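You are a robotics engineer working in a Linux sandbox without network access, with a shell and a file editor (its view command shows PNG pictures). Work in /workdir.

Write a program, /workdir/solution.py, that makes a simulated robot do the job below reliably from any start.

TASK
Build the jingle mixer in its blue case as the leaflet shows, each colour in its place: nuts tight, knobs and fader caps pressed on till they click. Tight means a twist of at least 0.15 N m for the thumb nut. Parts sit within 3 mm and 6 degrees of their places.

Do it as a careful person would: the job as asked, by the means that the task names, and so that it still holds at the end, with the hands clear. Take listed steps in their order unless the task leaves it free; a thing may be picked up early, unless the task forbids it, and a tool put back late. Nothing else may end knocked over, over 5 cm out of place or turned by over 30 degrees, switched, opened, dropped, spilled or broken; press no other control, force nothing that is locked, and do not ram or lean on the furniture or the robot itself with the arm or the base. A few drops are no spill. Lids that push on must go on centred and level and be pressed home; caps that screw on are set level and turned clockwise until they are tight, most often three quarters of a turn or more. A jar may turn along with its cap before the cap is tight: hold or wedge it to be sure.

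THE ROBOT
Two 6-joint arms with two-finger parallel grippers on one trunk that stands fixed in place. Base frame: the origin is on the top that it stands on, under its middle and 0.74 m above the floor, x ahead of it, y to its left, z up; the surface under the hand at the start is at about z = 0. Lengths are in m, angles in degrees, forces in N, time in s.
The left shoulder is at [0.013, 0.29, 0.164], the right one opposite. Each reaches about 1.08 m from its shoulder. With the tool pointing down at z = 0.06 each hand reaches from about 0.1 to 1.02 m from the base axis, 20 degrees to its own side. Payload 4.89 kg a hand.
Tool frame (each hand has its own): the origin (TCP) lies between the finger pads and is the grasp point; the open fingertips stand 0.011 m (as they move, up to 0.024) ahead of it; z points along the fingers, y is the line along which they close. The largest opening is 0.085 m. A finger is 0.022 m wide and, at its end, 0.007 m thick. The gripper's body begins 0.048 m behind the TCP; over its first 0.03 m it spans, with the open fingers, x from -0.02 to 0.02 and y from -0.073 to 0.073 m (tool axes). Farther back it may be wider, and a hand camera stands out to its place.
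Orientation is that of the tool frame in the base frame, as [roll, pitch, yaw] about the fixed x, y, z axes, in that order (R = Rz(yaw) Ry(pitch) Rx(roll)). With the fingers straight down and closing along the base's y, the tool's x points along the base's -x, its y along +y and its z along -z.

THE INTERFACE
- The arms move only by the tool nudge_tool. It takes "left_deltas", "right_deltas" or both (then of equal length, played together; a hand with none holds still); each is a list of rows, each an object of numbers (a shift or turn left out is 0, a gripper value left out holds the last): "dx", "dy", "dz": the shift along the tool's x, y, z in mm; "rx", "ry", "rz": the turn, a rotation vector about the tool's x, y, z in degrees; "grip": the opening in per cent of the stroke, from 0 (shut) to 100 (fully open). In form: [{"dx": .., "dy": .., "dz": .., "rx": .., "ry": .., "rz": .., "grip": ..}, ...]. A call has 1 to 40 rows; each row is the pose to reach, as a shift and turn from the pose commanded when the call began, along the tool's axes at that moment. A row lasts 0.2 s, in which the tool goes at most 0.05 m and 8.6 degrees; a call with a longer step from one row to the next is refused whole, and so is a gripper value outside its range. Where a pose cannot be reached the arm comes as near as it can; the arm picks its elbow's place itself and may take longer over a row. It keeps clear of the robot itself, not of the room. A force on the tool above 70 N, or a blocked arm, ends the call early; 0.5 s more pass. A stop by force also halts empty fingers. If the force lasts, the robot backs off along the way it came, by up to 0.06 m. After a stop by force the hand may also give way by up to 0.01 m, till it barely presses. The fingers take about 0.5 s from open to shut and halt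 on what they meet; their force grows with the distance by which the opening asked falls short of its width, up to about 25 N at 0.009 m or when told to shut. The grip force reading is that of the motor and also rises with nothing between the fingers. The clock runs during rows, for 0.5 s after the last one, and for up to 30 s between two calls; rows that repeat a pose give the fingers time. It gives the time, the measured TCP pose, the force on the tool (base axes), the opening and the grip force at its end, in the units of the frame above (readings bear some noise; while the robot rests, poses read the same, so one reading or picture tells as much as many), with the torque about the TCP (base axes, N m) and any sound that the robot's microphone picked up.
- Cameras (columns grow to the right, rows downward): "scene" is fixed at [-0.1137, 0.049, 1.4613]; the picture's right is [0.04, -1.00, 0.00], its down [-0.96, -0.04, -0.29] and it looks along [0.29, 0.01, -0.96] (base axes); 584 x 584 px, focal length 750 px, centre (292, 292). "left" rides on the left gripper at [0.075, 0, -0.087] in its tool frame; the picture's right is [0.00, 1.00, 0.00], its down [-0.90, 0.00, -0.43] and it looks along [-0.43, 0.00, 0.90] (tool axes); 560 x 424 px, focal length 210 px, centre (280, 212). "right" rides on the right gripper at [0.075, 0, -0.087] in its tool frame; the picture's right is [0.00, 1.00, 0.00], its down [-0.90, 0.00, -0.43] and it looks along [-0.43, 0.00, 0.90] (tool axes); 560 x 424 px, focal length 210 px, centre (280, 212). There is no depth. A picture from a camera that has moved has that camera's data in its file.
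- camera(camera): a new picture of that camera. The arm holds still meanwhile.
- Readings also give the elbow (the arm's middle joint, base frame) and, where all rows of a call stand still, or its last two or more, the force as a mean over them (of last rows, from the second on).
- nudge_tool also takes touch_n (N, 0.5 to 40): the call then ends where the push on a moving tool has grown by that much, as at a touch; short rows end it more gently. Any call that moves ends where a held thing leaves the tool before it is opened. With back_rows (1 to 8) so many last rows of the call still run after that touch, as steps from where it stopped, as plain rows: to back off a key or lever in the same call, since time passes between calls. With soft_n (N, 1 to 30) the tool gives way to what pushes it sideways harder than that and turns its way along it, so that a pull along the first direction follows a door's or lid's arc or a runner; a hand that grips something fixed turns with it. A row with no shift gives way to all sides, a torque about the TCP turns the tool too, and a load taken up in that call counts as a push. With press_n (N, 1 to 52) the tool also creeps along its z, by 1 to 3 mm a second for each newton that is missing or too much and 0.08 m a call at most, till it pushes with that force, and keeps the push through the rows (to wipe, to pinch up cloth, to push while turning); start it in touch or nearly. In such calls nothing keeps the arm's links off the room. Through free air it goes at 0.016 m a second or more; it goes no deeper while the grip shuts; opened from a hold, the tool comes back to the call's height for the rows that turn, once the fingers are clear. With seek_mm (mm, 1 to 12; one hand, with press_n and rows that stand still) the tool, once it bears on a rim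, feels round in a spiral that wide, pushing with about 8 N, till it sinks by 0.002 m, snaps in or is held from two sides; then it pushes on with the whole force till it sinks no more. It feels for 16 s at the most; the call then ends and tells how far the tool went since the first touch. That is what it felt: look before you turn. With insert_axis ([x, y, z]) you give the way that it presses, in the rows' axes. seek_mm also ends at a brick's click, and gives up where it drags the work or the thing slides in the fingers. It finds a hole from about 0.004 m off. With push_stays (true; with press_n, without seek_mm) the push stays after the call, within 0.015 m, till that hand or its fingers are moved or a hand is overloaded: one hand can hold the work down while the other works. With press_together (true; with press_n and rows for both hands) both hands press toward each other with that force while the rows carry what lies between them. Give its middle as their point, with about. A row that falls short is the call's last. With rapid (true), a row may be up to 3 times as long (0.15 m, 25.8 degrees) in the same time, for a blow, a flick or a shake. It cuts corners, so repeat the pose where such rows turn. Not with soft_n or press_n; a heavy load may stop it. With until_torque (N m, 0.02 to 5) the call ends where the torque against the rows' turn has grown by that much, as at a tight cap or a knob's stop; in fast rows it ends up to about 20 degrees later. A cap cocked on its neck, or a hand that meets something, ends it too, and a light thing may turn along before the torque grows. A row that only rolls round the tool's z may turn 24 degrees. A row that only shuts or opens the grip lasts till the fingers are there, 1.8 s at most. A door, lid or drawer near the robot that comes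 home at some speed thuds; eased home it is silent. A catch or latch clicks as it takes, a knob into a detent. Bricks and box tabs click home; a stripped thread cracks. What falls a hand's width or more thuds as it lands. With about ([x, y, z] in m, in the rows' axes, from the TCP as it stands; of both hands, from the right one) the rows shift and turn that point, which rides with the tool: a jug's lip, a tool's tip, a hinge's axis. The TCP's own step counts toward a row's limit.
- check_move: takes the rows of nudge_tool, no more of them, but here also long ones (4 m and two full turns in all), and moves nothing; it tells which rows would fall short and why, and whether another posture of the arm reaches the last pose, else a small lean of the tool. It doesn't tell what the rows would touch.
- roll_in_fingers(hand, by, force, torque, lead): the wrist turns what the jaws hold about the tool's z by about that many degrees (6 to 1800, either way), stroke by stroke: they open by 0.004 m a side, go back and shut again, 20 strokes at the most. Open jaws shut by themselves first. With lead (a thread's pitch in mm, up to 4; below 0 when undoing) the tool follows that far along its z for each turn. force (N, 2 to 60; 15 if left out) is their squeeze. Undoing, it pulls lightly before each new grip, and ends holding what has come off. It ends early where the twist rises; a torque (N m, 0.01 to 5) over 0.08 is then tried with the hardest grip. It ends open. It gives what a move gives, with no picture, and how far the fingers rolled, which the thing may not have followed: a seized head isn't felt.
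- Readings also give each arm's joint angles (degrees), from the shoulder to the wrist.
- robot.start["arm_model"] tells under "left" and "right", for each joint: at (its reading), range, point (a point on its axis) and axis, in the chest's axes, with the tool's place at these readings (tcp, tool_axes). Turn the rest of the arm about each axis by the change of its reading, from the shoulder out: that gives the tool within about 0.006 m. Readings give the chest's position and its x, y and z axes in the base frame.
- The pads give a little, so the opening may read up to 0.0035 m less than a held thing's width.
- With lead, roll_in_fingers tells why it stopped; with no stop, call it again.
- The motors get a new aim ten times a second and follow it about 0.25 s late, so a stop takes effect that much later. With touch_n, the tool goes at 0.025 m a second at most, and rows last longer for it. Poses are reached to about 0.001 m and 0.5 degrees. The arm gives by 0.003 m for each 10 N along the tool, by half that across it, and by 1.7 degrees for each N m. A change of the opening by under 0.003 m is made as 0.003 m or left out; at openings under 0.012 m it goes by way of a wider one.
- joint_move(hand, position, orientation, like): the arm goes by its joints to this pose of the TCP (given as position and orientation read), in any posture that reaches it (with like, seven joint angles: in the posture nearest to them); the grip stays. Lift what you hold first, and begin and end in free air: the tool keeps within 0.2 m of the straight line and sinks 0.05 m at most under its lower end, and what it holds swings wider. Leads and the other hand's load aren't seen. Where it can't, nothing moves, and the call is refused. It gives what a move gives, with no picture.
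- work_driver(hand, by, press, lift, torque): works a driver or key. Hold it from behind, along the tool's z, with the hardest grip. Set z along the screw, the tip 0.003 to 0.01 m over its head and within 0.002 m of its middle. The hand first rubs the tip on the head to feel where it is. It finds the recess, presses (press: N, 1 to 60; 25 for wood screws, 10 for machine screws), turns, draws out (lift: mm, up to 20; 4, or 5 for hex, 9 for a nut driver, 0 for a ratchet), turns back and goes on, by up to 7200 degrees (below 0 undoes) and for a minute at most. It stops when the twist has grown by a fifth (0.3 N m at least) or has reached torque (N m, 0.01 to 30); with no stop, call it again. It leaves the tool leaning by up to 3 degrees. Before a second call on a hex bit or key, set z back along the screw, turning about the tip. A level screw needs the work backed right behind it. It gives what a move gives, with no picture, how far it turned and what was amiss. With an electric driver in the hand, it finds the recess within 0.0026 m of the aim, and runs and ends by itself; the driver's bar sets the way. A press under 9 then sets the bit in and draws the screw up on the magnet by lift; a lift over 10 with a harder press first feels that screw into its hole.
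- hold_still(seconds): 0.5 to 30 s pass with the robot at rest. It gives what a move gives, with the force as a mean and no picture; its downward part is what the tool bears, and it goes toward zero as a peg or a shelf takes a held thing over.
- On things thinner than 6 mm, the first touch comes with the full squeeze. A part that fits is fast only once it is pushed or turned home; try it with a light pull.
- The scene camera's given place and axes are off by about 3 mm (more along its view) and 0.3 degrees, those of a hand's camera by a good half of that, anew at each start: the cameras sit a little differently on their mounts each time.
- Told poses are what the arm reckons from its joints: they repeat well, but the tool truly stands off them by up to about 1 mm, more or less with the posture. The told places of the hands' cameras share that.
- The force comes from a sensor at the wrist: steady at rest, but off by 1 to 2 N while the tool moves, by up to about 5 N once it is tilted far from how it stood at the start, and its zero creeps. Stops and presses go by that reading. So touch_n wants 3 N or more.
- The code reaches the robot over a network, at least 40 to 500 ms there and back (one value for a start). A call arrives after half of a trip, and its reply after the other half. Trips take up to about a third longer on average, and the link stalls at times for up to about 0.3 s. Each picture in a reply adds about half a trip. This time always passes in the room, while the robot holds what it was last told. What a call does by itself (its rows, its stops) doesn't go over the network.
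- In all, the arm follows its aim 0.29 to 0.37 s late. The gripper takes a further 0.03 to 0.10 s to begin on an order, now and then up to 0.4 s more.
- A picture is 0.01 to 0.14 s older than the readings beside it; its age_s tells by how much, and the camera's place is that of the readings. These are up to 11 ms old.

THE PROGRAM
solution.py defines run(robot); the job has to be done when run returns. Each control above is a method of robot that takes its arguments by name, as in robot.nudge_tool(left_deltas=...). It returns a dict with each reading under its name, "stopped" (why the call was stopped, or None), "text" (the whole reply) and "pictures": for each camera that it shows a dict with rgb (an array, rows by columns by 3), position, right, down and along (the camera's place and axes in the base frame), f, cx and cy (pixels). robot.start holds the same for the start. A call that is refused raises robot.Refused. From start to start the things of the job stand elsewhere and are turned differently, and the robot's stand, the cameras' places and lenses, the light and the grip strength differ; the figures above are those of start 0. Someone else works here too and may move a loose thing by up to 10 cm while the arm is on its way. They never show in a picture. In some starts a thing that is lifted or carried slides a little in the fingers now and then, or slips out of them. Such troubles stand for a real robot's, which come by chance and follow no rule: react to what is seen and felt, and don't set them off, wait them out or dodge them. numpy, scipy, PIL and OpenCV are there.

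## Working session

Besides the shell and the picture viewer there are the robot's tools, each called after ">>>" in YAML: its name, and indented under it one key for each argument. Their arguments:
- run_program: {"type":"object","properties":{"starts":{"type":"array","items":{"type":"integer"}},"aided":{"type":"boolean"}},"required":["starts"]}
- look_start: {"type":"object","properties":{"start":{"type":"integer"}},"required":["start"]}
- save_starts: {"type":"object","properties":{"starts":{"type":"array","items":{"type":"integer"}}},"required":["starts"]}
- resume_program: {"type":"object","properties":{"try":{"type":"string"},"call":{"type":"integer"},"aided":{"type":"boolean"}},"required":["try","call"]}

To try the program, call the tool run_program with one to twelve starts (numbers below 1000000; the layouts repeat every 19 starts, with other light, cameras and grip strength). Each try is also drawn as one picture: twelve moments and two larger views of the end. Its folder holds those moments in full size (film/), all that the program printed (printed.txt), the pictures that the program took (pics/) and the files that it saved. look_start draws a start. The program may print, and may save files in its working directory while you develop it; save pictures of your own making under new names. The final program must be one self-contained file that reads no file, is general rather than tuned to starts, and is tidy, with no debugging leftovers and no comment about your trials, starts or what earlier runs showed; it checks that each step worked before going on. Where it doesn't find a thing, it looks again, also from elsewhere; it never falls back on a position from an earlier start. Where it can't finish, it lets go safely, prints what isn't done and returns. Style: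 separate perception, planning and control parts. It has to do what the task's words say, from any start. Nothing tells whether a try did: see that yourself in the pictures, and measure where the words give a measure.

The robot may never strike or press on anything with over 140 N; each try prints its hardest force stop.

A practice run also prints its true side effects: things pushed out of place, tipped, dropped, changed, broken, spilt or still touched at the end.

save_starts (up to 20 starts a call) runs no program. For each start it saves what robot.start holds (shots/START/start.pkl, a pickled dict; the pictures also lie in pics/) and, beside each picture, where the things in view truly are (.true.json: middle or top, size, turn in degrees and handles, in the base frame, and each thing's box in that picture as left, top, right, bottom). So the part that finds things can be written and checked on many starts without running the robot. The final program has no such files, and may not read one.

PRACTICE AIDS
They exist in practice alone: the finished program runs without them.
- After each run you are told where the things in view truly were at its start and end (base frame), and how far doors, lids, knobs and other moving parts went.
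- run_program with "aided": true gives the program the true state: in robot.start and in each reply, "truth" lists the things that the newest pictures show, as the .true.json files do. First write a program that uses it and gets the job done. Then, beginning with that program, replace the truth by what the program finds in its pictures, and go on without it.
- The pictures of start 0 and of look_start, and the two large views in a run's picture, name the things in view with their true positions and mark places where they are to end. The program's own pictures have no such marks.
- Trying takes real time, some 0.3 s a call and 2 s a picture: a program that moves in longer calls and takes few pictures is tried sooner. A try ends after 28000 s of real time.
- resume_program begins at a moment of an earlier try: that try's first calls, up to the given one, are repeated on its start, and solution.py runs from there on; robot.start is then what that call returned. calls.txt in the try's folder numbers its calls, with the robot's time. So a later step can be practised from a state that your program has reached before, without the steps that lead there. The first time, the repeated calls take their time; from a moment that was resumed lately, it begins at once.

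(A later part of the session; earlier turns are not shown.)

```bash
cd /workdir; cat dev/p2c_bench.py dev/p3a_reach.py dev/p3b_plans.py
```

```text
# ======================================================================================
# Perception: what is known of the bench
# ======================================================================================

SEAT_Z = {PAD: BOARD_Z, NUT: PANEL_Z + 0.2, KNOB: PANEL_Z + 1, CAP: PANEL_Z + 1}
ENTRY_Z = {PAD: BOARD_Z + 3.5, NUT: STUD_Z, KNOB: SHAFT_Z, CAP: LEVER_Z}


@dataclass(eq=False)
class Place:
    """Where a small part belongs. Once it is filled, `offset` is how far from there the part was seen."""
    kind: Kind
    colour: str
    spot: tuple
    filled: bool = False
    offset: tuple = (0.0, 0.0)
    attempts: int = 0


class Bench:
    """The poses of the things, as the right hand's camera last saw them.

    `top` is the uppermost of case, board and panel so far, and `deck` its frame, set down on the table."""

    def __init__(self):
        self.top = CASE
        self.deck = self.tray = self.leaflet = None
        self.places, self.loose = [], []

    def support(self, point):
        """The height on which a part would stand there, or None where none can."""
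        def over(frame, size):
            return frame is not None and (abs(frame.inverse()(point)[:2]) < np.divide(size, 2)).all()

        if over(self.leaflet.levelled() @ Pose.flat(0, 300, 0), (LEAFLET_SIZE[0], 600)):
            return None
        if over(self.deck, CASE_SIZE):
            return PANEL_Z if self.top is PANEL else BOARD_Z
        return TRAY_FLOOR_Z if over(self.tray, TRAY_SIZE) else 0.0

    def seat(self, place, turn=0.0):
        """A place's pose. The panel has play on the studs and shafts; the parts that are on them show how it lies."""
        guide = {NUT: NUT, KNOB: KNOB, CAP: KNOB}.get(place.kind)
        offsets = [other.offset for other in self.places if other.filled and other.kind is guide]
        spot = place.spot + np.sum([(0, 0), *offsets], 0) / (len(offsets) + 0.5)
        return self.deck @ Pose.flat(*spot, SEAT_Z[place.kind], turn)

    def fitted(self):
        return [Part(place.kind, place.colour, self.seat(place)) for place in self.places if place.filled]

    def note_parts(self, view, reach=400.0):
        """Brings the list of loose parts up to date. Returns those that this view shows."""
        near = [part for part in self.loose if part.pose.distance(view.pose) < 0.7 * reach
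                and view.shows(silhouette(view, part.kind, part.pose)).all()]
        seen = [part for part in spot_parts(view, self.support, near) if part.pose.distance(view.pose) < reach
                and all(norm((part.middle - other.middle)[:2]) > 18 for other in self.fitted())]
        self.loose = seen + [part for part in self.loose if (part not in near or has_colour(view, part))
                             and all(norm(part.middle - other.middle) > 14 for other in seen)]
        return seen

    def forget(self, part):
        self.loose = [other for other in self.loose if other is not part]

    def stock(self, kind, colour):
        return [part for part in self.loose if (part.kind, part.colour) == (kind, colour)]

    def note_deck(self, view):
        """Measures the uppermost plate anew. Tells whether it is still about where it was."""
        thing, z = {CASE: (CASE, 0), BOARD: (LAID_BOARD, BOARD_Z), PANEL: (PANEL, PANEL_Z)}[self.top]
        pose = thing.refine(view, self.deck.raised(z))
        if pose:
            self.deck = pose.at_height(0)
        return pose is not None

    def note_place(self, view, place):
        """Marks the place as filled if the view shows its part in it. Tells whether it does."""
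        seat = self.seat(place)
        part = fit_part(view, place.kind, place.colour, seat)
        if part.quality < 0.45 or part.pose.distance(seat) > 3 or part.pose.angle(seat) > 5:
            return False
        place.filled, place.offset = True, self.deck.inverse()(part.pose.p)[:2] - place.spot
        return True


# ======================================================================================
# Planning
# ======================================================================================

TIP = 23.7
WRIST_BACK = 242.0
ROLL_LIMIT = 155.0
OPEN = 85.0
CARRY_Z = 115.0
FINGERS_DOWN = np.diag([-1.0, 1.0, -1.0])


def hand_pose(position, yaw=0.0, pitch=0.0):
    """Fingers down. At yaw 0 the camera is on the robot's side; pitch tips the fingers ahead."""
    return Pose(position, turn_z(yaw) @ rotation((0, -pitch, 0)) @ FINGERS_DOWN)


def hand_yaw(pose):
    R = pose.R @ FINGERS_DOWN
    return math.degrees(math.atan2(R[1, 0] - R[0, 1], R[0, 0] + R[1, 1]))


def backed(hand, distance):
    """The hand drawn back along its fingers."""
    return hand @ Pose((0, 0, -distance))


class Reach:
    """A rough model of one arm: which way it heads for a pose, and how its wrist must turn."""

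    def __init__(self, model):
        points = 1000 * np.array(model["point"])
        self.base = points[0, :2]
        self.offset = (points[5] - points[0]) @ model["axis"][1]

    def radius(self, pose):
        return norm(pose((0, 0, -WRIST_BACK))[:2] - self.base)

    def heading(self, pose):
        x, y = pose((0, 0, -WRIST_BACK))[:2] - self.base
        return math.degrees(math.atan2(y, x) - math.asin(np.clip(self.offset / math.hypot(x, y), -1, 1)))

    def roll(self, pose):
        return wrap(hand_yaw(pose) - self.heading(pose))

    def slack(self, pose):
        """How far the wrist is inside the ring that it can reach."""
        least = np.interp(pose.p[2], (30, 120), (250, 215))
        return min(self.radius(pose) - least, 890 - self.radius(pose))

    def likely(self, pose):
        return self.slack(pose) > 0 and abs(self.roll(pose)) < ROLL_LIMIT + 8

    def between(self, start, end, fractions, about):
        """Poses on the way. The point `about` goes straight, and the wrist turns the way that its range allows."""
        yaws = [self.heading(pose) + self.roll(pose) for pose in (start, end)]
        leans = [rotation_vector(turn_z(-yaw) @ pose.R @ FINGERS_DOWN) for yaw, pose in zip(yaws, (start, end))]
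        ends = np.c_[[start(about), end(about)], leans, yaws]
        return [Pose(mix[:3], turn_z(mix[6]) @ rotation(mix[3:6]) @ FINGERS_DOWN) @ Pose(np.negative(about))
                for mix in ends[0] + np.outer(fractions, ends[1] - ends[0])]

    def path(self, poses, step, turn, about=(0, 0, 0)):
        """The way through the poses, cut into steps no longer than the given ones."""
        path = []
        for start, end in itertools.pairwise(poses):
            rough = self.between(start, end, np.linspace(0, 1, 9), about)
            need = 8 * max(max(a.distance(b) / step, a.angle(b) / turn) for a, b in itertools.pairwise(rough))
            count = max(1, math.ceil(need))
            path += self.between(start, end, np.arange(1, count + 1) / count, about)
        return path


def wall_blocks(frame, size, height, thickness):
    length, width = size
    return [Block(frame @ Pose.flat(0, (across - thickness) / 2 * side, 0), (along, thickness, height))
            for frame, along, across in ((frame, length, width), (frame @ Pose.flat(0, 0, 0, 90), width, length))
            for side in (-1, 1)]


def mixer_blocks(bench):
    def standing(spots, size, is_round=False):
        return [Block(bench.deck @ Pose.flat(*spot, 0), size, is_round) for spot in spots]

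    blocks = wall_blocks(bench.deck, CASE_SIZE, RIM_Z, 4) + [part.block for part in bench.fitted()]
    blocks += standing(STUDS, (6, 6, STUD_Z), True) + standing(SHAFTS, (6, 6, SHAFT_Z), True)
    blocks += standing(LEVERS, (5, 9, LEVER_Z))
    if bench.top is PANEL:
        handles = standing([(-HANDLE_U, 0), (HANDLE_U, 0)], (*HANDLE_SIZE[:2], PANEL_Z + HANDLE_SIZE[2]))
        return blocks + handles + standing([(0, 0)], (*PANEL_SIZE, PANEL_Z))
    blocks += standing([(u, SLOT_V) for u in COLUMNS], (12, 52, BOARD_Z + 9)) + standing(SHAFTS, (16, 16, BOARD_Z + 10))
    return blocks + standing([METER], (46, 20, BOARD_Z + 18)) + standing([(0, 0)], (*BOARD_SIZE, BOARD_Z))


class Obstacles:
    """All that the hands must keep clear of, but for one part. The wall may begin right behind the leaflet's stand."""

    def __init__(self, bench, bases, but=None):
        blocks = [Block(Pose((0, 0, -100)), (4000, 4000, 100))]
        if bench.leaflet:
            blocks += [Block(Pose((bench.leaflet.p[0] + STAND_DEPTH + 500, 0, -1000)), (1000, 4000, 3000)),
                       Block(bench.leaflet @ Pose((0, LEAFLET_SIZE[1] / 2, -100)), (*np.add(LEAFLET_SIZE, 14), 105))]
        blocks += [Block(Pose((0, 0, 0)), size, True) for size in ((96, 96, 45), (72, 72, 900))]
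        blocks += [Block(Pose((*base, 0)), (170, 170, 240), True) for base in bases]
        if bench.deck:
            blocks += mixer_blocks(bench) + [part.block for part in bench.loose if part is not but]
        if bench.tray:
            blocks += [Block(bench.tray, (*TRAY_SIZE, TRAY_FLOOR_Z))]
            blocks += wall_blocks(bench.tray, TRAY_SIZE, TRAY_RIM_Z, 4)
        self.middles = np.array([block.pose((0, 0, block.size[2] / 2)) for block in blocks])[:, None]
        self.axes = np.array([block.pose.R for block in blocks])
        self.halves = np.array([block.size for block in blocks])[:, None] / 2
        self.radii = self.halves[..., 0] * [[block.is_round] for block in blocks]

    def clearance(self, points):
        return self.clearances(points).min()

    def clearances(self, points):
        """How far the points are from each of the blocks."""
        excess = abs((points - self.middles) @ self.axes) - self.halves
        flat = excess[..., :2] + self.radii[..., None]
        side = norm(np.maximum(flat, 0)) + np.minimum(flat.max(-1), 0) - self.radii
        return np.maximum(side, excess[..., 2]).min(1)

    def above(self, hand, z=CARRY_Z):
        """The hand lifted to this height: back along its fingers if there is room, else straight up."""
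        rise = max(z - hand.p[2], 0)
        drawn_back = backed(hand, rise / abs(hand.R[2, 2]))
        return drawn_back if self.clearance(drawn_back(hand_points(45))) > 5 else hand.raised(rise)


def hand_points(opening, narrowest=None):
    """Points on the hand, in its own axes, with the fingers anywhere between the two openings."""
    inner = (opening if narrowest is None else narrowest) / 2
    fingers = [(x, side * y, TIP - height)
               for height, thickness in ((0, 7), (5, 9), (10, 12), (15, 14), (30, 20), (45, 32), (70, 45))
               for y in np.linspace(inner, opening / 2 + thickness, 5 if height == 0 else 2)
               for x in (-11, -4, 4, 11) for side in (-1, 1)]
    camera = list(itertools.product((55, 100), (-25, 25), (-70, -120)))
    return np.vstack([fingers, camera, ring(48, -90), ring(48, -150), ring(60, -200), ring(60, -290)])


PINCH, SLANT_PINCH_Z = 7.0, 15.0
TIP_HEIGHT = {PAD: 10.0, NUT: 4.0, KNOB: 6.5, CAP: 4.5}


@dataclass
class Grasp:
    """Where the hand takes a part, how the part then sits in it, and whether it can be fitted like that.

    If it can't, it is set down again, with the hand leaning by `rest_pitch`."""
    hand: Pose
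    hold: Pose
    width: float
    leeway: float
    opening: float
    direct: bool
    rest_pitch: float
    merit: float


# From plain to awkward: the leans, sideways offsets, extra heights, skews and spare openings to try.
GRASP_STYLES = (((0,), (0,), (0,), (0,), (14, 7)),
                ((0,), (0, -3.5, 3.5, -7, 7), (0, 3), (0,), (14, 7)),
                ((-15, 15), (0, -5, 5), (1, 4), (0,), (14, 7)),
                ((-30, 30, -42, 42), (0,), (3, 6), (0, -25, 25), (14, 7)),
                ((0, -8, 8), (0, -5, 5), (5.5, 7, 9), (0,), (10,)),
                ((-22, 22, -32, 32, -42, -52), (0, -6, 6, -11, 11), (3, 6, 9, 12), (0, -12, 12, -25, 25), (7,)))


def bite(side, pinch, pitch):
    """The area in which a finger bears on a side of this size, when it pinches at this point of it."""
    finger = (oblong(22, 30) + (0, 15 - PINCH)) @ turn_z(pitch)[:2, :2].T + pinch
    return cv2.intersectConvexConvex(np.float32(finger), np.float32(oblong(*side) + (0, side[1] / 2)))[0]


def sides(block):
    """The turns from which a block can be gripped, with its length along the fingers and its width between them."""
    for turn in range(0, 360, 15 if block.is_round else 90):
        yield turn, *(block.size[:2] if turn % 180 == 0 else block.size[1::-1])


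def pinching(block, turn, pinch, pitch):
    yaw = block.pose.yaw + turn
    return backed(hand_pose(block.pose.p + turn_z(yaw) @ (pinch[0], 0, pinch[1]), yaw, pitch), TIP - PINCH)


def grasps_in_style(part, pitch, offset, rise, skew, play):
    """The grasps of one style all round a part. Fingers that come askew may turn it square as they shut."""
    kind, block = part.kind, part.block
    pinch = (offset, TIP_HEIGHT[kind] + rise + PINCH)
    for turn, length, width in sides(block):
        area = bite((8 if block.is_round else length, block.size[2]), pinch, pitch)
        if area < 18 + 1.5 * abs(skew) or (skew and block.is_round):
            continue
        hand = pinching(block, turn + skew, pinch, pitch)
        hold = pinching(block, 0 if block.is_round else turn, pinch, pitch).inverse() @ part.pose
        direct = (not part.toppled and pitch == 0 and rise <= 3 and width == kind.size[0]
                  and abs(offset) <= (0 if kind is NUT else 4))
        spare = abs(skew) * (1 / 3 + abs(offset) / 30)
        merit = play / 7 + 2 * direct + min(area, 80) / 30 - abs(pitch) / 12 - spare / 8
        yield Grasp(hand, hold, width, 3 + abs(skew) / 4 + 4 * part.toppled, width + play + spare, direct, pitch, merit)


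def righting_grasps(part):
    """Grasps from aslant after which the hand leans the other way, and so tips the part towards upright."""
    block = part.block
    for (turn, length, width), pitch in itertools.product(sides(block), (-57, -50, 33, 40)):
        lean = -np.sign(pitch)
        pinch = (lean * max(SLANT_PINCH_Z - length / 2, 0), max(SLANT_PINCH_Z, block.size[2] / 2))
        hand = pinching(block, turn, pinch, pitch)
        hold = hand.inverse() @ part.pose @ Pose.flat(0, 0, 0, -turn * block.is_round)
        if replace(part, pose=hand_pose(hand.p, 0, pitch + 90 * lean) @ hold).toppled < part.toppled:
            yield Grasp(hand, hold, width, 7, width + 14, False, pitch + 90 * lean, width / 5)


@dataclass(eq=False)
class Plate:
    """The board or the panel: its height in the case, and where and how wide the fingers take it."""
    thing: Large
    z: float
    grips: list
    width: float
    fingertips_down: bool

    def lies_flat(self, pose):
        return pose([(*stud, 0) for stud in STUDS])[:, 2].max() < self.z + 1.8


BOARD_PLATE = Plate(BOARD, BOARD_Z, [backed(hand_pose((*SHAFTS[5], 11.5 - pitch / 7), yaw, pitch), TIP)
                                     for yaw in (90, 45, 135, -90) for pitch in (0, -12, -24)], 6, False)
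PANEL_PLATE = Plate(PANEL, PANEL_Z, [hand_pose((u, v, TIP), yaw) for u in (HANDLE_U, -HANDLE_U)
                                     for v, yaw in ((18, 90), (-18, -90))], 10, True)
PLATE_OUTLINE = Edges.rectangle((0, 0), PANEL_SIZE, 0, LUMA, pitch=20).points
PLATE_CARRY_Z = 80.0


def plate_approach(hand):
    """The hand turns high up, and comes straight down to where it looks at the plate once more."""
    return [backed(hand, 70).at_height(250), backed(hand, 70)]


class Planner:
    """Chooses grasps, routes and spots for one arm."""

    def __init__(self, bench, reach, bases):
        self.bench, self.reach, self.bases = bench, reach, bases

    def obstacles(self, but=None):
        return Obstacles(self.bench, self.bases, but)

    def routes(self, start, goal, opening):
        """Ways from above the start to above the goal, the shortest first."""
        obstacles, points = self.obstacles(), hand_points(opening, 0)
        ends = [obstacles.above(start), obstacles.above(goal)]
        axes = [ends[0].R, self.reach.between(*ends, [0.5], (0, 0, 0))[0].R, ends[1].R]
        hubs = [Pose((self.bench.deck.p[0] + x, y, CARRY_Z + 15), R)
                for x in (-60, 30, 100) for y in (-260, -150, -60) for R in axes]
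        hubs.sort(key=lambda hub: sum(max(hub.distance(end), 5 * hub.angle(end)) for end in ends))
        at_start, at_goal = (obstacles.clearances(end(points)) - 3 for end in ends)
        room = np.minimum(at_start, at_goal.clip(0, 22))
        slack = min(15, *(self.reach.slack(end) - 3 for end in ends))
        for route in [ends] + [[ends[0], hub, ends[1]] for hub in hubs]:
            if all(self.reach.slack(pose) > slack and (obstacles.clearances(pose(points)) > room).all()
                   for pose in self.reach.path(route, 30, 15)):
                yield route

    def grasps(self, part):
        """Grasps of a loose part, the best first: from straight above if it can be, else leaning."""
        obstacles = self.obstacles(but=part)
        yield from self.best(righting_grasps(part), obstacles)
        for styles in GRASP_STYLES:
            yield from self.best((grasp for style in itertools.product(*styles)
                                  for grasp in grasps_in_style(part, *style)), obstacles)

    def best(self, grasps, obstacles):
        """Of the grasps that have room, the best few that differ from each other."""
        rated, chosen = [], []
        for grasp in grasps:
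            hand = grasp.hand
            room = self.reach.likely(hand) and obstacles.clearance(hand(hand_points(grasp.opening, grasp.width)))
            if room > 1.2:
                side_room = obstacles.clearance(hand(hand_points(grasp.opening + 8) * (1.3, 1, 1)))
                rated.append((min(room, 3) + min(side_room, 3) / 2 + grasp.merit
                              + min(self.reach.slack(hand), 30) / 12 - abs(hand_yaw(hand) - 20) / 90, grasp))
        for _, grasp in sorted(rated, key=lambda pair: -pair[0]):
            if len(chosen) < 8 and all(grasp.hand.angle(other.hand) > 10 for other in chosen):
                chosen.append(grasp)
        return chosen

    def turns(self, place, hold):
        """The turns in which a held part can go to its place, the best first."""
        obstacles = self.obstacles()
        points = hand_points(place.kind.size[0] + 6)[:, None] + oblong(5, 5) @ np.eye(2, 3)

        def merit(turn):
            hand = self.bench.seat(place, turn) @ hold.inverse()
            camera_aside = norm((hand((75, 0, 0)) - self.bench.deck.p)[:2])
            cramped = place.kind is NUT and self.reach.roll(hand) < -20
            return (min(obstacles.clearance(hand(points.reshape(-1, 3))), 2) - camera_aside / 50
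                    - abs(hand_yaw(hand) - 20) / 120 - 10 * cramped - 100 * (not self.reach.likely(hand)))

        return sorted(range(0, 360, int(place.kind.symmetry or 15)), key=merit, reverse=True)[:4]

    def rests(self, part, hand, pitch):
        """Hand poses that set a held part on a free spot, the best first. A toppled one needs room to be righted."""
        obstacles = self.obstacles()
        rated = []
        for x, y in itertools.product(range(160, 520, 20), range(-400, 0, 20)):
            z = self.bench.support((x, y, 0))
            if z in (0, TRAY_FLOOR_Z) and self.reach.slack(hand_pose((x, y, 30))) > 40:
                room = sum(obstacles.clearance(ring(radius, z + 5, 24) + (x, y, 0)) > 3 for radius in range(0, 56, 7))
                behind = max(x + 60 - self.bench.leaflet.p[0], 0)
                rated += [(room - norm(hand.p[:2] - (x, y)) / 300 - behind / 15, (x, y, z))] * bool(room > 4)
        for (_, point), turn in itertools.product(sorted(rated, reverse=True)[:30], (0, -45, 45, -90, 90, 180)):
            rest = hand_pose(point, hand_yaw(hand) + turn, pitch)
            rest = rest.shifted(point - part.placed(rest).block.pose.p)
            lying = part.placed(rest)
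            if (self.reach.likely(rest) and obstacles.clearance(rest.raised(4)(hand_points(40))) > 2
                    and (not lying.toppled or self.best(righting_grasps(lying), obstacles))):
                yield rest

    def lowest_spin(self, hand, opening):
        """The lowest height at which the hand can turn all the way round, here."""
        obstacles = self.obstacles()
        points = np.vstack([hand_pose(hand.p * (1, 1, 0), yaw)(hand_points(opening)) for yaw in range(0, 360, 15)])
        heights = np.arange(PANEL_Z + TIP + TIP_HEIGHT[NUT], hand.p[2], 0.5)
        return next((z for z in heights if obstacles.clearance(points + z * UP) > 1.5), hand.p[2])

    def plate_lift(self, pose):
        """The poses by which a plate is lifted: first out from under the arm's shoulder, then up."""
        outward = pose(PLATE_OUTLINE)[:, :2] - self.reach.base
        nearest = outward[norm(outward).argmin()]
        clear = pose.shifted((*unit(nearest) * max(100 - norm(nearest), 0), 9))
        return [pose.raised(4), clear, clear.at_height(PLATE_CARRY_Z)]

    def plate_grips(self, plate, pose, hand):
        """The grips by which the hand can take the plate to the case, the best first."""
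        obstacles, start, rated = self.obstacles(), self.plate_lift(pose)[-1].levelled(), []
        for grip in plate.grips:
            plan = self.reach.likely(pose @ grip) and self.plate_route(start, self.bench.deck, grip.inverse())
            if plan:
                way = self.reach.path([hand, *plate_approach(pose @ grip)], 30, 15)
                room = min(obstacles.clearance(stop(hand_points(30))) for stop in way)
                comfort = 3 * min(room, 10) + min(self.reach.slack(pose @ grip), 25) / 2 + grip.tilt / 2
                rated.append((plan[1] - comfort, grip))
        return [grip for _, grip in sorted(rated, key=lambda pair: pair[0])]

    def plate_route(self, start, goal, hold):
        """The poses by which a held plate comes from its start to beside its goal, and their cost; or None."""
        obstacles, points = self.obstacles(), np.vstack([hand_points(30, 0), hold(PLATE_OUTLINE)])
        spots = [(self.bench.deck.p[0] + x, y, start.p[2]) for y in (450, 550, 650) for x in (140, 200)]
        for skew, spot in itertools.product((0, 35), [None, *spots]):
            beside = Pose.flat(max(goal.p[0], 320), goal.p[1] + 290, start.p[2], goal.yaw + skew)
            stops = [Pose(spot, start.R), Pose(spot, beside.R)] if spot else []
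            route = [pose @ hold.inverse() for pose in (start, *stops, beside, goal.at_height(start.p[2]))]
            path = route[:1] + self.reach.path(route, 30, 10, hold.p)
            rolls = [self.reach.roll(pose) for pose in path]
            room = np.minimum(obstacles.clearances(route[0](points)) - 2, 12)
            if abs(np.diff(rolls)).max() < 90 and all(
                    self.reach.likely(pose) and (obstacles.clearances(pose(points)) > room).all() for pose in path):
                return [start, *stops, beside], len(path)
        return None
```

```bash
cd /workdir; cat dev/p4a_control.py dev/p5_job.py dev/dbg.py
```

```text
# ======================================================================================
# Control
# ======================================================================================

class Rig:
    """The robot, with its newest readings and the number of clicks that it has heard."""

    def __init__(self, robot):
        self.robot = robot
        self.readings = robot.start
        self.clicks = 0
        self.left, self.right = Arm(self, "left"), Arm(self, "right")

    def call(self, control, **arguments):
        try:
            self.readings = getattr(self.robot, control)(**arguments)
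        except self.robot.Refused as refusal:
            raise Setback(f"the robot refused a move: {refusal}") from refusal
        self.clicks += any(line.startswith("heard") and ("snap" in line or "click" in line)
                           for line in self.readings["text"].splitlines())
        return self.readings


class Arm:
    """One arm with its gripper and camera. aim is the pose that it was last told to reach."""

    def __init__(self, rig, side):
        self.rig, self.side = rig, side
        self.reach = Reach(rig.robot.start["arm_model"][side])
        self.aim = self.pose
        self.mount = np.zeros(6)

    def reading(self, name):
        return np.array(self.rig.readings[f"{self.side}_{name}"], float)

    @property
    def pose(self):
        axes = Rotation.from_euler("xyz", self.reading("orientation"), degrees=True)
        return Pose(1000 * self.reading("position"), axes.as_matrix())

    @property
    def opening(self):
        return 1000 * float(self.reading("gripper_width"))

    def look(self):
        picture = self.rig.robot.camera(camera=self.side)["pictures"][self.side]
        return View(picture, self.opening, self.mount)

    def rows(self, path, grip=None):
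        rows = []
        for pose in path:
            step = self.aim.inverse() @ pose
            row = dict(zip(("dx", "dy", "dz", "rx", "ry", "rz"), map(float, (*step.p, *rotation_vector(step.R)))))
            rows.append(row if grip is None else {**row, "grip": float(100 * grip / OPEN)})
        return rows

    def reaches(self, *poses, grip=None):
        rows = self.rows(self.reach.path([self.aim, *poses], 120, 45), grip)
        try:
            return "fall short" not in self.rig.robot.check_move(**{f"{self.side}_deltas": rows})["text"]
        except self.rig.robot.Refused:
            return False

    def nudge(self, rows, end, **options):
        """Runs rows that lead to the pose `end`. Returns why they were stopped, or None."""
        reply = self.rig.call("nudge_tool", **{f"{self.side}_deltas": rows}, **options)
        stop = reply["stopped"] or ("out of reach" if "out of reach" in reply["text"] else None)
        self.aim = self.pose if stop or "press_n" in options else end
        return stop

    def follow(self, path, grip=None, **options):
        """Runs the path, one pose a row. Returns why it was stopped, or None."""
        stop = None
        while path and not stop:
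            count = next((i for i, pose in enumerate(path) if i == 40 or self.aim.angle(pose) > 170), len(path))
            stop = self.nudge(self.rows(path[:count], grip), path[count - 1], **options)
            path = path[count:]
        return stop

    def glide(self, path, grip=None):
        """Runs a path through free air and comes to rest."""
        stop = self.follow(path + path[-1:], grip)
        if stop:
            raise Setback(f"the {self.side} arm was stopped: {stop}")
        if self.aim.distance(self.pose) > 0.9 or self.aim.angle(self.pose) > 0.45:
            self.aim = self.pose

    def move(self, *poses, step=40.0, turn=8.0, grip=None, about=(0, 0, 0)):
        self.glide(self.reach.path([self.aim, *poses], step, turn, about), grip)

    def line_up(self, pose):
        """Moves to a pose near by, and makes up for what the arm then misses it by."""
        self.move(pose, step=8, turn=3)
        miss = (self.pose.p - pose.p) * (1, 1, 0)
        if norm(miss) > 0.6:
            self.aim = self.pose
            self.move(pose.raised(2), pose.shifted(miss / 2))
            self.aim = pose

    def feel(self, pose, step, grip=None):
        """Moves towards the pose till something is touched. Tells whether it was."""
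        return bool(self.follow(self.reach.path([self.aim, pose], step, 4), grip, touch_n=4.5))

    def press(self, force, rows=3, **options):
        self.follow([self.aim] * rows, press_n=force, insert_axis=(-UP @ self.aim.R).tolist(), **options)

    def grip(self, opening):
        self.follow([self.aim] * 2, min(opening, OPEN))

    def roll(self, angle, step, sink=0.0, openings=None, **options):
        """Turns clockwise about the fingers' own axis, with the grip set to two openings before and after."""
        count = max(1, math.ceil(abs(angle) / step))
        rows = [{"rz": float(angle * k / count), "dz": float(sink * k / count)} for k in range(1, count + 1)]
        if openings:
            before, after = ({"grip": float(100 * opening / OPEN)} for opening in openings)
            rows = [before, *rows, {**rows[-1], **after}]
        return self.nudge(rows, self.aim @ Pose.flat(0, 0, sink, angle), **options)


# ======================================================================================
# The job
# ======================================================================================

class Job:
    """The leaflet's steps, in their order."""

    def __init__(self, robot):
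        self.rig, self.bench = Rig(robot), Bench()
        self.layer = PlateLayer(self.rig.left, self.bench)
        self.fitter = Fitter(self.rig.right, self.bench)

    def steps(self):
        return [("reading the leaflet and finding the parts", self.prepare),
                ("the circuit board", lambda: self.lay(BOARD_PLATE)),
                ("the jingle pads", lambda: self.fit_all(PAD)),
                ("the front panel", lambda: self.lay(PANEL_PLATE)),
                ("the thumb nuts", lambda: self.fit_all(NUT)),
                ("the knobs", lambda: self.fit_all(KNOB)),
                ("the fader caps", lambda: self.fit_all(CAP))]

    @staticmethod
    def persist(action, *remedies, attempts=6):
        """Does the action; after a setback, first the remedies and then the action again."""
        for attempt in range(attempts):
            try:
                for remedy in remedies if attempt else ():
                    remedy()
                return action()
            except Setback as setback:
                print(f"Setback: {setback}.")
                if attempt == attempts - 1:
                    raise

    def prepare(self):
        for worker in (self.layer, self.fitter):
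            worker.rise(345)
        self.layer.park()
        self.rig.right.move(hand_pose((330, -150, 345)))
        self.bench.deck = self.persist(self.fitter.calibrate, attempts=3)
        plan = {NUT: NUT.colours * len(STUDS), **self.persist(self.fitter.read_leaflet, attempts=2)}
        self.bench.places = [Place(kind, colour, spot)
                             for kind, spots in ((PAD, FRAMES), (NUT, STUDS), (KNOB, SHAFTS), (CAP, LEVERS))
                             for spot, colour in zip(spots, plan[kind])]
        self.persist(self.fitter.survey, attempts=2)

    def lay(self, plate):
        self.fitter.park()
        self.layer.come()
        if plate is BOARD_PLATE:
            self.persist(self.layer.calibrate, attempts=3)
        self.persist(lambda: self.try_to_lay(plate), self.layer.let_go)
        self.bench.top = plate.thing
        self.layer.park()
        self.persist(self.fitter.find_deck, attempts=2)

    def try_to_lay(self, plate):
        """The left hand measures the case. While it fetches the plate, the right one watches that the case stays."""
        layer, bench = self.layer, self.bench
        case = layer.find_case()
        bench.deck = case or bench.deck
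        before = case and CASE.track(self.rig.right.look(), case, FLAT)
        layer.pick(plate)
        layer.bring(plate)
        after = case and CASE.track(self.rig.right.look(), before or case, FLAT)
        if not after or after.distance(before or case) > (2 if before else 6) or after.angle(case) > 2:
            self.fitter.find_deck()
            self.fitter.park()
        case = bench.deck
        if not (layer.lay(plate, case) or layer.lay(plate, case)):
            raise Setback(f"the {plate.thing.name} did not go down on the studs")
        layer.release()
        if not layer.is_laid(plate, case):
            raise Setback(f"the {plate.thing.name} does not lie flat in its place")

    def fit_all(self, kind):
        for place in self.bench.places:
            if place.kind is kind:
                self.persist(lambda: self.fitter.fit(place), self.fitter.let_go, self.fitter.find_deck)

    def withdraw(self):
        for action in (self.fitter.let_go, self.layer.let_go, lambda: self.fitter.rise(200)):
            try:
                action()
            except Setback as setback:
                print(f"While letting go: {setback}.")


def run(robot):
    job = Job(robot)
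    steps = job.steps()
    try:
        while steps:
            steps[0][1]()
            steps.pop(0)
        print("The mixer is built.")
    except Setback as setback:
        print(f"Stopped, because {setback}. Not done: {'; '.join(name for name, _ in steps)}.")
    job.withdraw()

import pickle, time
np.set_printoptions(suppress=True, linewidth=200, precision=2)
_STD = ('t:', 'head pan', 'left_', 'right_', 'chest', 'left joints', 'right joints')
_N = [0]; _T0 = time.time()
_LOG = open('log.txt', 'w')
def log(*a): print(*a, file=_LOG, flush=True)
def ps(p): return f'{p.p.round(1)} yaw {p.yaw:.2f} tilt {p.tilt:.2f}'
def hs(p): return f'{p.p.round(1)} yaw {hand_yaw(p):.1f} lean {np.degrees(p.R[:2,2]).round(1)}'
class _Spy:
    def __init__(s, robot):
        s._r = robot; s.start = robot.start; s.Refused = robot.Refused; s.last = robot.start; s.truth = []
        if 'left_position' not in s.start: s.start = robot.hold_still(seconds=0.5); _N[0] += 1
        if 'arm_model' not in s.start:
            s.start = dict(s.start, arm_model={h: dict(point=[[.06, k*.42, 0]]+[[.5, k*(.42-.1336), 0]]*6, axis=[[0, 1, 0]]*7) for h, k in (('left', 1), ('right', -1))})
    def __getattr__(s, name):
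        def f(**kw):
            _N[0] += 1
            r = getattr(s._r, name)(**kw)
            if name == 'camera':
                c = kw['camera']; s.truth = r.get('truth', [])
                m = getattr(_RIG[0], c).mount if c != 'scene' else None
                pickle.dump(dict(r, read={k: v for k, v in s.last.items() if k not in ('pictures', 'truth')}, mount=m), open(f'v{_N[0]:03d}.pkl', 'wb'))
                log(_N[0], 'camera', c)
            elif name == 'check_move': log(_N[0], 'check', r['text'][:110])
            else:
                s.last = r
                h = kw.get('hand') or ('left' if 'left_deltas' in kw else 'right')
                P = Pose(1000*np.array(r[h+'_position']), Rotation.from_euler('xyz', r[h+'_orientation'], degrees=True).as_matrix())
                ex = [l.replace("the force on the tool changed by as much as was asked; the commanded pose now lies on the row's line, as far along as the tool got",'TOUCH').replace('stopped in row','stop') for l in r['text'].split('\n') if not l.startswith(_STD)]
                log(_N[0], f"t{r['t']:.0f}/{time.time()-_T0:.0f}", h[0], name[:5], {k: v for k, v in kw.items() if 'deltas' not in k and k != 'hand'} or '', hs(P), 'F', r[h+'_force'], 'T', r[h+'_wrist_torque'], 'w', round(1000*r[h+'_gripper_width'], 1), r[h+'_finger_force'], ex or '')
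            return r
        return f
_RIG = [None]
_init = Rig.__init__
def _new(s, robot): _RIG[0] = s; _init(s, _Spy(robot))
Rig.__init__ = _new
def truth(*names):
    T = [t for t in _RIG[0].robot.truth if any(n in t['name'] for n in names)]
    for t in T: log('   true', t['name'], t['centre'], t['yaw'], t['tilt'], t['foot_top_z'])
    return T
import builtins
def print(*a, **k):
    builtins.print(*a, **k)
    if 'file' not in k: log('##', *a)
def _wrap(cls, name, show):
    f = getattr(cls, name) if cls else globals()[name]
    def g(*a, **k):
        r = f(*a, **k)
        try: log('  >', name, show(a, r))
        except Exception as e: log('  > logerr', name, e)
        return r
    if cls: setattr(cls, name, g)
    else: globals()[name] = g
def _near(p):
    T = [t for t in _RIG[0].robot.truth if norm(1000*np.array(t['centre'][:2])-p[:2]) < 12]
    return [(t['name'], t['centre'][:2], t['yaw'], t['tilt'], t['foot_top_z']) for t in T]
_wrap(None, 'calibrate_mount', lambda a, r: r[0])
def _inhand(part):
    H = _RIG[0].right.pose
    return [((H.inverse()(1000*np.array(t['centre']))-part.middle).round(1), t['tilt']) for t in _RIG[0].robot.truth if norm(H.inverse()(1000*np.array(t['centre']))-part.middle) < 16]
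_wrap(None, 'held_shift', lambda a, r: (a[1].kind.name, a[1].pose.p, round(r, 1), _inhand(a[1])))
_wrap(Bench, 'note_deck', lambda a, r: (r, ps(a[0].deck)))
_wrap(Bench, 'note_parts', lambda a, r: (len(r), len(a[0].loose)))
_wrap(Bench, 'note_place', lambda a, r: (r, (lambda s: (lambda p: (p.pose.p-s.p, round(p.pose.angle(s), 1), round(p.quality, 2), _near(s.p)))(fit_part(a[1], a[2].kind, a[2].colour, s)))(a[0].seat(a[2]))))
_wrap(Fitter, 'approach', lambda a, r: (r[0].colour, r[0].kind.name, ps(r[0].pose), round(r[0].quality, 2), r[1].direct, _near(r[0].pose.p)))
_wrap(Fitter, 'offer', lambda a, r: (round(a[0].foot_height(), 1), ((a[0].arm.pose @ a[0].held.pose).p - a[0].bench.seat(a[1]).p)))
_wrap(PlateLayer, 'measure_hold', lambda a, r: (ps(r), _near(r.p)))
_wrap(Worker, 'search', lambda a, r: (a[1].name, ps(r)))
np.set_printoptions(legacy='1.25')
```

```bash
cd /workdir; cat dev/p4b_skills.py
```

```text
class Worker:
    """What both arms can do."""

    def __init__(self, arm, bench):
        self.arm, self.bench = arm, bench
        self.planner = Planner(bench, arm.reach, [arm.rig.left.reach.base, arm.rig.right.reach.base])
        self.view = None

    def rise(self, z=CARRY_Z, grip=None):
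        if self.arm.aim.p[2] < z - 1:
            self.arm.move(self.planner.obstacles().above(self.arm.aim, z), step=20, grip=grip)

    def search(self, thing, viewpoints, heights=(None,)):
        """Looks for a large thing from one viewpoint after another."""
        for viewpoint in viewpoints:
            self.arm.move(viewpoint, grip=OPEN)
            self.view = self.arm.look()
            for z in heights:
                pose = thing.find(self.view, z)
                if pose:
                    return pose
        raise Setback(f"the {thing.name} was not found")

    def calibrate(self):
        """Finds the case, and from it how the camera sits on this hand. Returns the case's pose."""
        side = -np.sign(self.arm.reach.base[1])
        case = self.search(CASE, CASE_VIEWPOINTS)
        views = []
        for offset, yaw, pitch in (((0, -60 * side, 200), 0, 0), ((0, 0, 130), -60 * side, 0), ((0, 0, 130), 0, -20),
                                   ((-30, 40 * side, 120), 0, 20), ((0, 0, 130), 100 * side, 0)):
            self.arm.move(hand_pose(case.at_height(0).p + offset, yaw, pitch))
            views.append(self.arm.look())
        mount, case = calibrate_mount(views, CASE.edges, case)
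        if not all(CASE.refine(view, case) for view in views):
            raise Setback("the case moved while it was measured")
        self.arm.mount = mount
        return case


CASE_VIEWPOINTS = [hand_pose(point) for point in ((330, 70, 260), (330, -20, 280), (330, 160, 280), (260, 70, 300))]
PLATE_VIEWPOINTS = [(90, 340, 240), (270, 340, 280), (170, 340, 320), (130, 480, 300), (270, 480, 300), (90, 200, 300)]
SAGS = [(0, 0, 0), (6, 0, 0), (-6, 0, 0)] + [(0, side * angle, 0) for angle in (7, 15, 24) for side in (-1, 1)]


class PlateLayer(Worker):
    """Lays the board and the panel on the studs, with the left arm.

    `hold` is a held plate's pose in the hand's axes, and `trail` the poses by which it has come."""

    def __init__(self, arm, bench):
        super().__init__(arm, bench)
        self.hold = None
        self.trail = []

    def come(self):
        self.arm.move(hand_pose((380, 400, max(self.arm.aim.p[2], 250))), grip=OPEN)

    def park(self):
        self.rise(150)
        self.come()
        self.arm.move(hand_pose((193, 840, 350), 60))

    def find(self, plate):
        offsets = PLATE_VIEWPOINTS[plate is PANEL_PLATE:] + PLATE_VIEWPOINTS[:1]
        viewpoints = [hand_pose(self.bench.deck.p + offset) for offset in offsets] + CASE_VIEWPOINTS[:1]
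        return self.search(plate.thing, viewpoints, (RACK_Z, 3, 42))

    def choose_grip(self, plate, pose):
        for grip in self.planner.plate_grips(plate, pose, self.arm.aim):
            if self.arm.reaches(*plate_approach(pose @ grip), pose @ grip):
                return grip
        raise Setback(f"the {plate.thing.name} cannot be carried from where it lies")

    def pick(self, plate):
        arm = self.arm
        pose = self.find(plate)
        grip = self.choose_grip(plate, pose)
        arm.move(*plate_approach(pose @ grip), grip=plate.width + 18)
        pose = plate.thing.track(arm.look(), pose)
        if not pose:
            raise Setback(f"the {plate.thing.name} is no longer where it was")
        hand = pose @ grip
        arm.move(backed(hand, 28), step=15)
        if arm.feel(backed(hand, 4 * plate.fingertips_down), 5):
            raise Setback(f"the fingers met something over the {plate.thing.name}")
        if plate.fingertips_down:
            arm.feel(backed(hand, -2), 1)
        arm.grip(0)
        self.hold, self.trail = arm.pose.inverse() @ pose, self.planner.plate_lift(pose)
        self.check_grip(plate)
        self.carry(*self.trail, step=8)

    def check_grip(self, plate):
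        if abs(self.arm.opening - plate.width) > 3.5:
            raise Setback(f"the {plate.thing.name} is not in the fingers")

    def measure_hold(self, plate):
        """Sees how the plate hangs in the fingers now. Returns its pose."""
        self.check_grip(plate)
        view, guess = self.arm.look(), self.arm.pose @ self.hold
        fits = (fit_edges([view], plate.thing.edges, self.arm.pose @ Pose((0, 0, 0), rotation(sag)) @ self.hold, FREE,
                          (12, 8, 5, 3, 2, 1.5))
                for sag in SAGS)
        pose = next((fit.pose for fit in fits if plate.thing.trusts(fit)), None) or plate.thing.find(view, guess.p[2])
        if not pose:
            raise Setback(f"the {plate.thing.name} has slid in the fingers")
        self.hold = self.arm.pose.inverse() @ pose
        return pose

    def bring(self, plate):
        """Carries the plate to beside the case."""
        start = self.measure_hold(plate).levelled().at_height(PLATE_CARRY_Z)
        plan = self.planner.plate_route(start, self.bench.deck, self.hold)
        if not plan:
            raise Setback(f"there is no way to the case with the {plate.thing.name}")
        self.carry(*plan[0])
        self.trail += plan[0]

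    def carry(self, *poses, step=22.0, turn=6.0):
        self.arm.move(*(pose @ self.hold.inverse() for pose in poses), step=step, turn=turn, about=self.hold.p)

    def lay(self, plate, case):
        """Lowers the plate on the studs. Tells whether it went down; if not, it is lifted again."""
        arm = self.arm
        self.carry(case.raised(PLATE_CARRY_Z))
        self.measure_hold(plate)
        self.carry(case.raised(SHAFT_Z + 10), step=8, turn=3)
        self.measure_hold(plate)
        arm.line_up(case.raised(SHAFT_Z + 6) @ self.hold.inverse())
        for attempt in range(3):
            if attempt:
                arm.press(8, seek_mm=2 + attempt)
            arm.feel(arm.aim.raised(plate.z - 2.5 - (arm.pose @ self.hold).p[2]), 2)
            pose = self.measure_hold(plate)
            if plate.lies_flat(pose):
                return True
        arm.move(arm.aim.raised(PLATE_CARRY_Z - pose.p[2]), step=6)
        return False

    def release(self):
        self.arm.grip(self.arm.opening + 12)
        self.hold = None
        self.rise(130)

    def is_laid(self, plate, case):
        for offset in ((40, 0, 150), (20, 30, 180)):
            self.arm.move(hand_pose(case.p + offset), grip=OPEN)
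            pose = plate.thing.track(self.arm.look(), case.raised(plate.z))
            if pose and plate.lies_flat(pose) and pose.angle(case) < 5:
                return True
        return False

    def find_case(self):
        """The case's pose, or None if it is covered. With the board in, the mean of both, as the panel fits both."""
        try:
            case = self.search(CASE, [hand_pose(self.bench.deck.p + (40, 0, 170)), *CASE_VIEWPOINTS]).at_height(0)
        except Setback:
            return None
        board = self.bench.top is BOARD and LAID_BOARD.refine(self.view, case.raised(BOARD_Z))
        if board:
            return Pose.flat(*(case.p + board.p)[:2] / 2, 0, case.yaw + wrap(board.yaw - case.yaw) / 2)
        return case

    def let_go(self):
        """Takes what the hand may still hold back to where it came from."""
        if self.hold and self.arm.opening > 3:
            pose = self.arm.pose @ self.hold
            self.carry(pose.at_height(PLATE_CARRY_Z), *reversed(self.trail), step=15, turn=4)
            self.arm.feel(self.trail[0].at_height(0) @ self.hold.inverse(), 3)
        if self.hold:
            self.release()
        self.rise(130)


PART_VIEWPOINTS = [((90, -270, 200), 0), ((-30, -230, 190), 0), ((-130, -200, 190), 90),
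                   ((170, -400, 200), 0), ((-220, -230, 200), 120), ((30, -380, 170), 60), ((-110, -60, 170), 90),
                   ((70, -170, 150), -40), ((-80, -260, 150), 160), ((20, -260, 140), 90), ((30, 0, 170), 0),
                   ((-110, 110, 170), 90), ((30, 180, 200), 60)]
NUT_OPENING = 33.0


class Fitter(Worker):
    """Fetches the small parts and fits them, with the right arm. `held` is a part in the hand's axes."""

    def __init__(self, arm, bench):
        super().__init__(arm, bench)
        self.held = self.grasp = None
        self.strength = 25.0
        self.misses = []

    def travel(self, goal, *further, grip=None):
        """Goes up, across and down to the goal, if it and the further poses can be reached. Tells whether."""
        arm = self.arm
        routes = itertools.islice(self.planner.routes(arm.aim, goal, grip or arm.opening), 3)
        route = next((route for route in routes if arm.reaches(*route, goal, *further, grip=grip)), None)
        if route:
            legs = (([arm.aim, route[0]], 20), (route, 42), ([route[-1], goal], 16))
            arm.glide([pose for poses, step in legs for pose in arm.reach.path(poses, step, 8.2)], grip)
        return route is not None

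    def park(self):
        """Waits aside, with the camera on the case."""
        self.rise()
        self.arm.move(hand_pose((self.bench.deck.p[0] + 50, -200, 200), 40), hand_pose((380, -380, 260), 100, 20),
                      grip=OPEN)

    def read_leaflet(self):
        x, y, _ = self.bench.deck.p
        self.bench.leaflet = self.search(LEAFLET, [hand_pose((x + dx, y + dy, 220), 0, 30)
                                                   for dx, dy in ((40, -130), (0, -60), (20, -220), (0, 40))])
        for offset in ((-65, 0, 75), (-50, 25, 80), (-80, -30, 90)):
            self.arm.move(hand_pose(self.bench.leaflet(PLAN_MIDDLE) + offset, 0, 30))
            view = self.arm.look()
            self.bench.leaflet = LEAFLET.track(view, self.bench.leaflet) or self.bench.leaflet
            plan = read_plan(view, self.bench.leaflet)
            if plan:
                return plan
        raise Setback("the colours in the leaflet could not be read")

    def views_round(self, viewpoints):
        """Looks at the loose parts from one viewpoint after another."""
        for offset, yaw in viewpoints:
            viewpoint = hand_pose(self.bench.deck.p + offset, yaw)
            outward = unit(np.r_[viewpoint.p[:2] - self.arm.reach.base, 0])
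            if self.travel(viewpoint.shifted(outward * max(20 - self.arm.reach.slack(viewpoint), 0)), grip=OPEN):
                view = self.arm.look()
                tray = self.bench.tray
                tray = tray and TRAY.refine(view, tray) or TRAY.find(view) or tray
                self.bench.tray = tray and tray.at_height(0)
                yield self.bench.note_parts(view)

    def survey(self):
        list(self.views_round(PART_VIEWPOINTS[:3]))

    def find_deck(self):
        """Looks at the mixer from above."""
        self.travel(hand_pose(self.bench.deck.p + (40, 0, 150)), grip=OPEN)
        if not self.bench.note_deck(self.arm.look()):
            thing, z = (PANEL, PANEL_Z) if self.bench.top is PANEL else (CASE, RIM_Z)
            self.bench.deck = self.search(thing, CASE_VIEWPOINTS, (z,)).levelled().at_height(0)

    def locate(self, kind, colour):
        views = self.views_round(PART_VIEWPOINTS)
        while not self.bench.stock(kind, colour):
            if next(views, None) is None:
                raise Setback(f"no {colour} {kind.name} was found")
        return max(self.bench.stock(kind, colour),
                   key=lambda part: part.quality - part.pose.distance(self.arm.aim) / 900)

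    def keeps_missing(self, hand, allowed=1):
        return sum(hand.distance(miss) < 8 and hand.angle(miss) < 10 for miss in self.misses) > allowed

    def approach(self, kind, colour):
        """Brings the hand over a part of this sort. Returns the part, as seen from there, and its grasp."""
        for _ in range(6):
            part = self.locate(kind, colour)
            grasp = next((grasp for grasp in self.planner.grasps(part) if not self.keeps_missing(grasp.hand)
                          and self.travel(backed(grasp.hand, 42), grasp.hand, grip=max(grasp.opening, 45))), None)
            if grasp:
                seen = [other for other in self.bench.note_parts(self.arm.look())
                        if (other.kind, other.colour) == (kind, colour) and norm(other.middle - part.middle) < 10]
                for other in seen:
                    for better in self.planner.grasps(other):
                        if (better.hand.angle(grasp.hand) < 25 and not self.keeps_missing(better.hand)
                                and self.arm.reaches(better.hand, grip=better.opening)):
                            return other, better
                self.misses.append(grasp.hand)
            self.bench.forget(part)
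        raise Setback(f"the hand could not get at a {colour} {kind.name}")

    def pick(self, kind, colour):
        """Takes up a part. Tells whether it sits in the fingers so that it can be fitted."""
        arm = self.arm
        part, grasp = self.approach(kind, colour)
        self.misses.append(grasp.hand)
        arm.move(backed(grasp.hand, kind.height), step=15, grip=grasp.opening)
        self.bench.forget(part)
        if arm.feel(grasp.hand, 5) and arm.pose.distance(grasp.hand) > 2:
            raise Setback(f"the fingers met something beside the {kind.name}")
        arm.grip(0)
        if abs(arm.opening - grasp.width) > grasp.leeway:
            raise Setback(f"the fingers missed the {kind.name}")
        self.misses.clear()
        self.strength = float(arm.reading("finger_force"))
        miss = grasp.hand.inverse()(part.middle) - arm.pose.inverse()(part.middle)
        self.held, self.grasp = replace(part, pose=grasp.hold.shifted(miss * (-1, 0, -1))), grasp
        return grasp.direct

    def put_down(self):
        """Stands the held part on a free spot."""
        arm, part = self.arm, self.held
        for rest in self.planner.rests(part, arm.aim, self.grasp.rest_pitch):
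            if not self.keeps_missing(rest, 0) and self.travel(rest.raised(35), rest):
                arm.feel(rest.raised(-8), 3.5)
                if arm.pose.p[2] < rest.p[2] + 11:
                    self.bench.loose.append(part.placed(rest))
                    return self.release(12)
                self.misses.append(rest)
        raise Setback(f"there is no free spot for the {part.kind.name}")

    def release(self, play):
        self.arm.grip(self.arm.opening + play)
        self.held = None
        self.rise()

    def let_go(self):
        if self.held and self.arm.opening > 8:
            self.put_down()
        else:
            self.release(8)

    def offer(self, place):
        """Carries the held part over its place and lowers it till it bears."""
        arm, bench = self.arm, self.bench
        drop = ENTRY_Z[place.kind] - SEAT_Z[place.kind]

        def hand(turn):
            return bench.seat(place, turn) @ self.held.pose.inverse()

        turn = next((turn for turn in self.planner.turns(place, self.held.pose)
                     if self.travel(hand(turn).raised(drop + 16), hand(turn))), None)
        if turn is None:
            raise Setback(f"the place of the {place.kind.name} is out of reach")
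        view = arm.look()
        if abs(held_shift(view.within(arm.pose), self.held)) > 2.7 and place.attempts % 3:
            raise Setback(f"the {place.kind.name} has slid in the fingers")
        if not bench.note_deck(view):
            raise Setback("the mixer is no longer where it was")
        arm.line_up(hand(turn).raised(drop + 6))
        arm.feel(hand(turn).raised(-2), 1.7 if drop < 9 else 2.2)

    def foot_height(self):
        return (self.arm.pose @ self.held.pose).p[2]

    def sink(self, z, force, least_drop):
        """Presses, and then feels round, till the held part's foot is below z or has dropped. Tells whether."""
        z = max(z, self.foot_height() - least_drop)
        for options in ({"rows": 5}, {"seek_mm": 3}):
            if self.foot_height() > z:
                self.arm.press(force, **options)
        return self.foot_height() <= z

    def seat_pad(self):
        """A pad that will not sink may be in already, and low in the fingers. It is let go, and the camera tells."""
        self.sink(SEAT_Z[PAD] + 1.5, 7, 2.6)
        self.release(5)

    def press_on(self, place):
        """Presses a knob or cap on till it clicks; from above, if it only slides in the fingers."""
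        arm, clicks = self.arm, self.arm.rig.clicks
        if not self.sink(ENTRY_Z[place.kind] - 4, 10, 5) and arm.rig.clicks == clicks:
            raise Setback(f"the {place.kind.name} did not go on")
        if arm.rig.clicks == clicks:
            arm.press(25, rows=5)
        top = (arm.pose @ self.held.pose).at_height(SEAT_Z[place.kind] + place.kind.height)
        self.release(8)
        if arm.rig.clicks == clicks:
            hand = Pose(top.p + TIP * UP, arm.aim.R)
            arm.move(hand.raised(14), step=10, grip=0)
            arm.feel(hand.raised(-2), 2.5)
            arm.press(32, rows=7)
            is_home = arm.pose.p[2] < hand.p[2] + 0.5
            self.rise(grip=45)
            if arm.rig.clicks == clicks and not is_home:
                raise Setback(f"the {place.kind.name} did not click")

    def squeeze(self, force):
        """The opening to ask for, to grip a nut with about this force."""
        return NUT.size[0] - 9 * force / self.strength

    def screw_down(self):
        """Runs the held nut down in light, quick strokes, then tries it and nips it up with a firm grip."""
        arm = self.arm
        if not self.sink(STUD_Z - 1.5, 8, 2.2):
            raise Setback("the nut did not go on its stud")
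        lowest = self.planner.lowest_spin(arm.pose, NUT_OPENING)

        def regrip(roll, force):
            sink = min(arm.pose.p[2] - lowest - 0.9, 0)
            arm.roll(arm.reach.roll(arm.pose) - roll, 23.8, sink, (NUT_OPENING, self.squeeze(force)))
            if abs(arm.opening - NUT.size[0]) > 1.6:
                raise Setback("the nut is not on its stud")

        arm.grip(self.squeeze(15))
        for _ in range(14):
            angle = arm.reach.roll(arm.pose) + ROLL_LIMIT
            if arm.roll(angle, 23.8, angle / 360, until_torque=0.11):
                regrip(max(arm.reach.roll(arm.pose), -40), 30)
                if arm.roll(70, 5, until_torque=0.18):
                    arm.roll(30, 5)
                    return self.release(8)
            regrip(ROLL_LIMIT, 15)
        raise Setback("the nut did not get tight")

    def fit(self, place):
        place.attempts += 1
        for _ in range(3):
            if self.pick(place.kind, place.colour):
                break
            self.put_down()
        else:
            raise Setback(f"the {place.kind.name} could not be gripped squarely")
        self.offer(place)
        if place.kind is PAD:
            self.seat_pad()
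        elif place.kind is NUT:
            self.screw_down()
        else:
            self.press_on(place)
        self.confirm(place)

    def confirm(self, place):
        """Looks whether the part sits in its place; if it does not seem to, also from other sides."""
        for yaw in (None, 0, 90, 170):
            if yaw is None or self.travel(hand_pose(self.bench.seat(place).at_height(CARRY_Z).p, yaw), grip=OPEN):
                view = self.arm.look()
                if self.bench.note_deck(view) and self.bench.note_place(view, place):
                    return
        raise Setback(f"the {place.kind.name} does not sit in its place")
```

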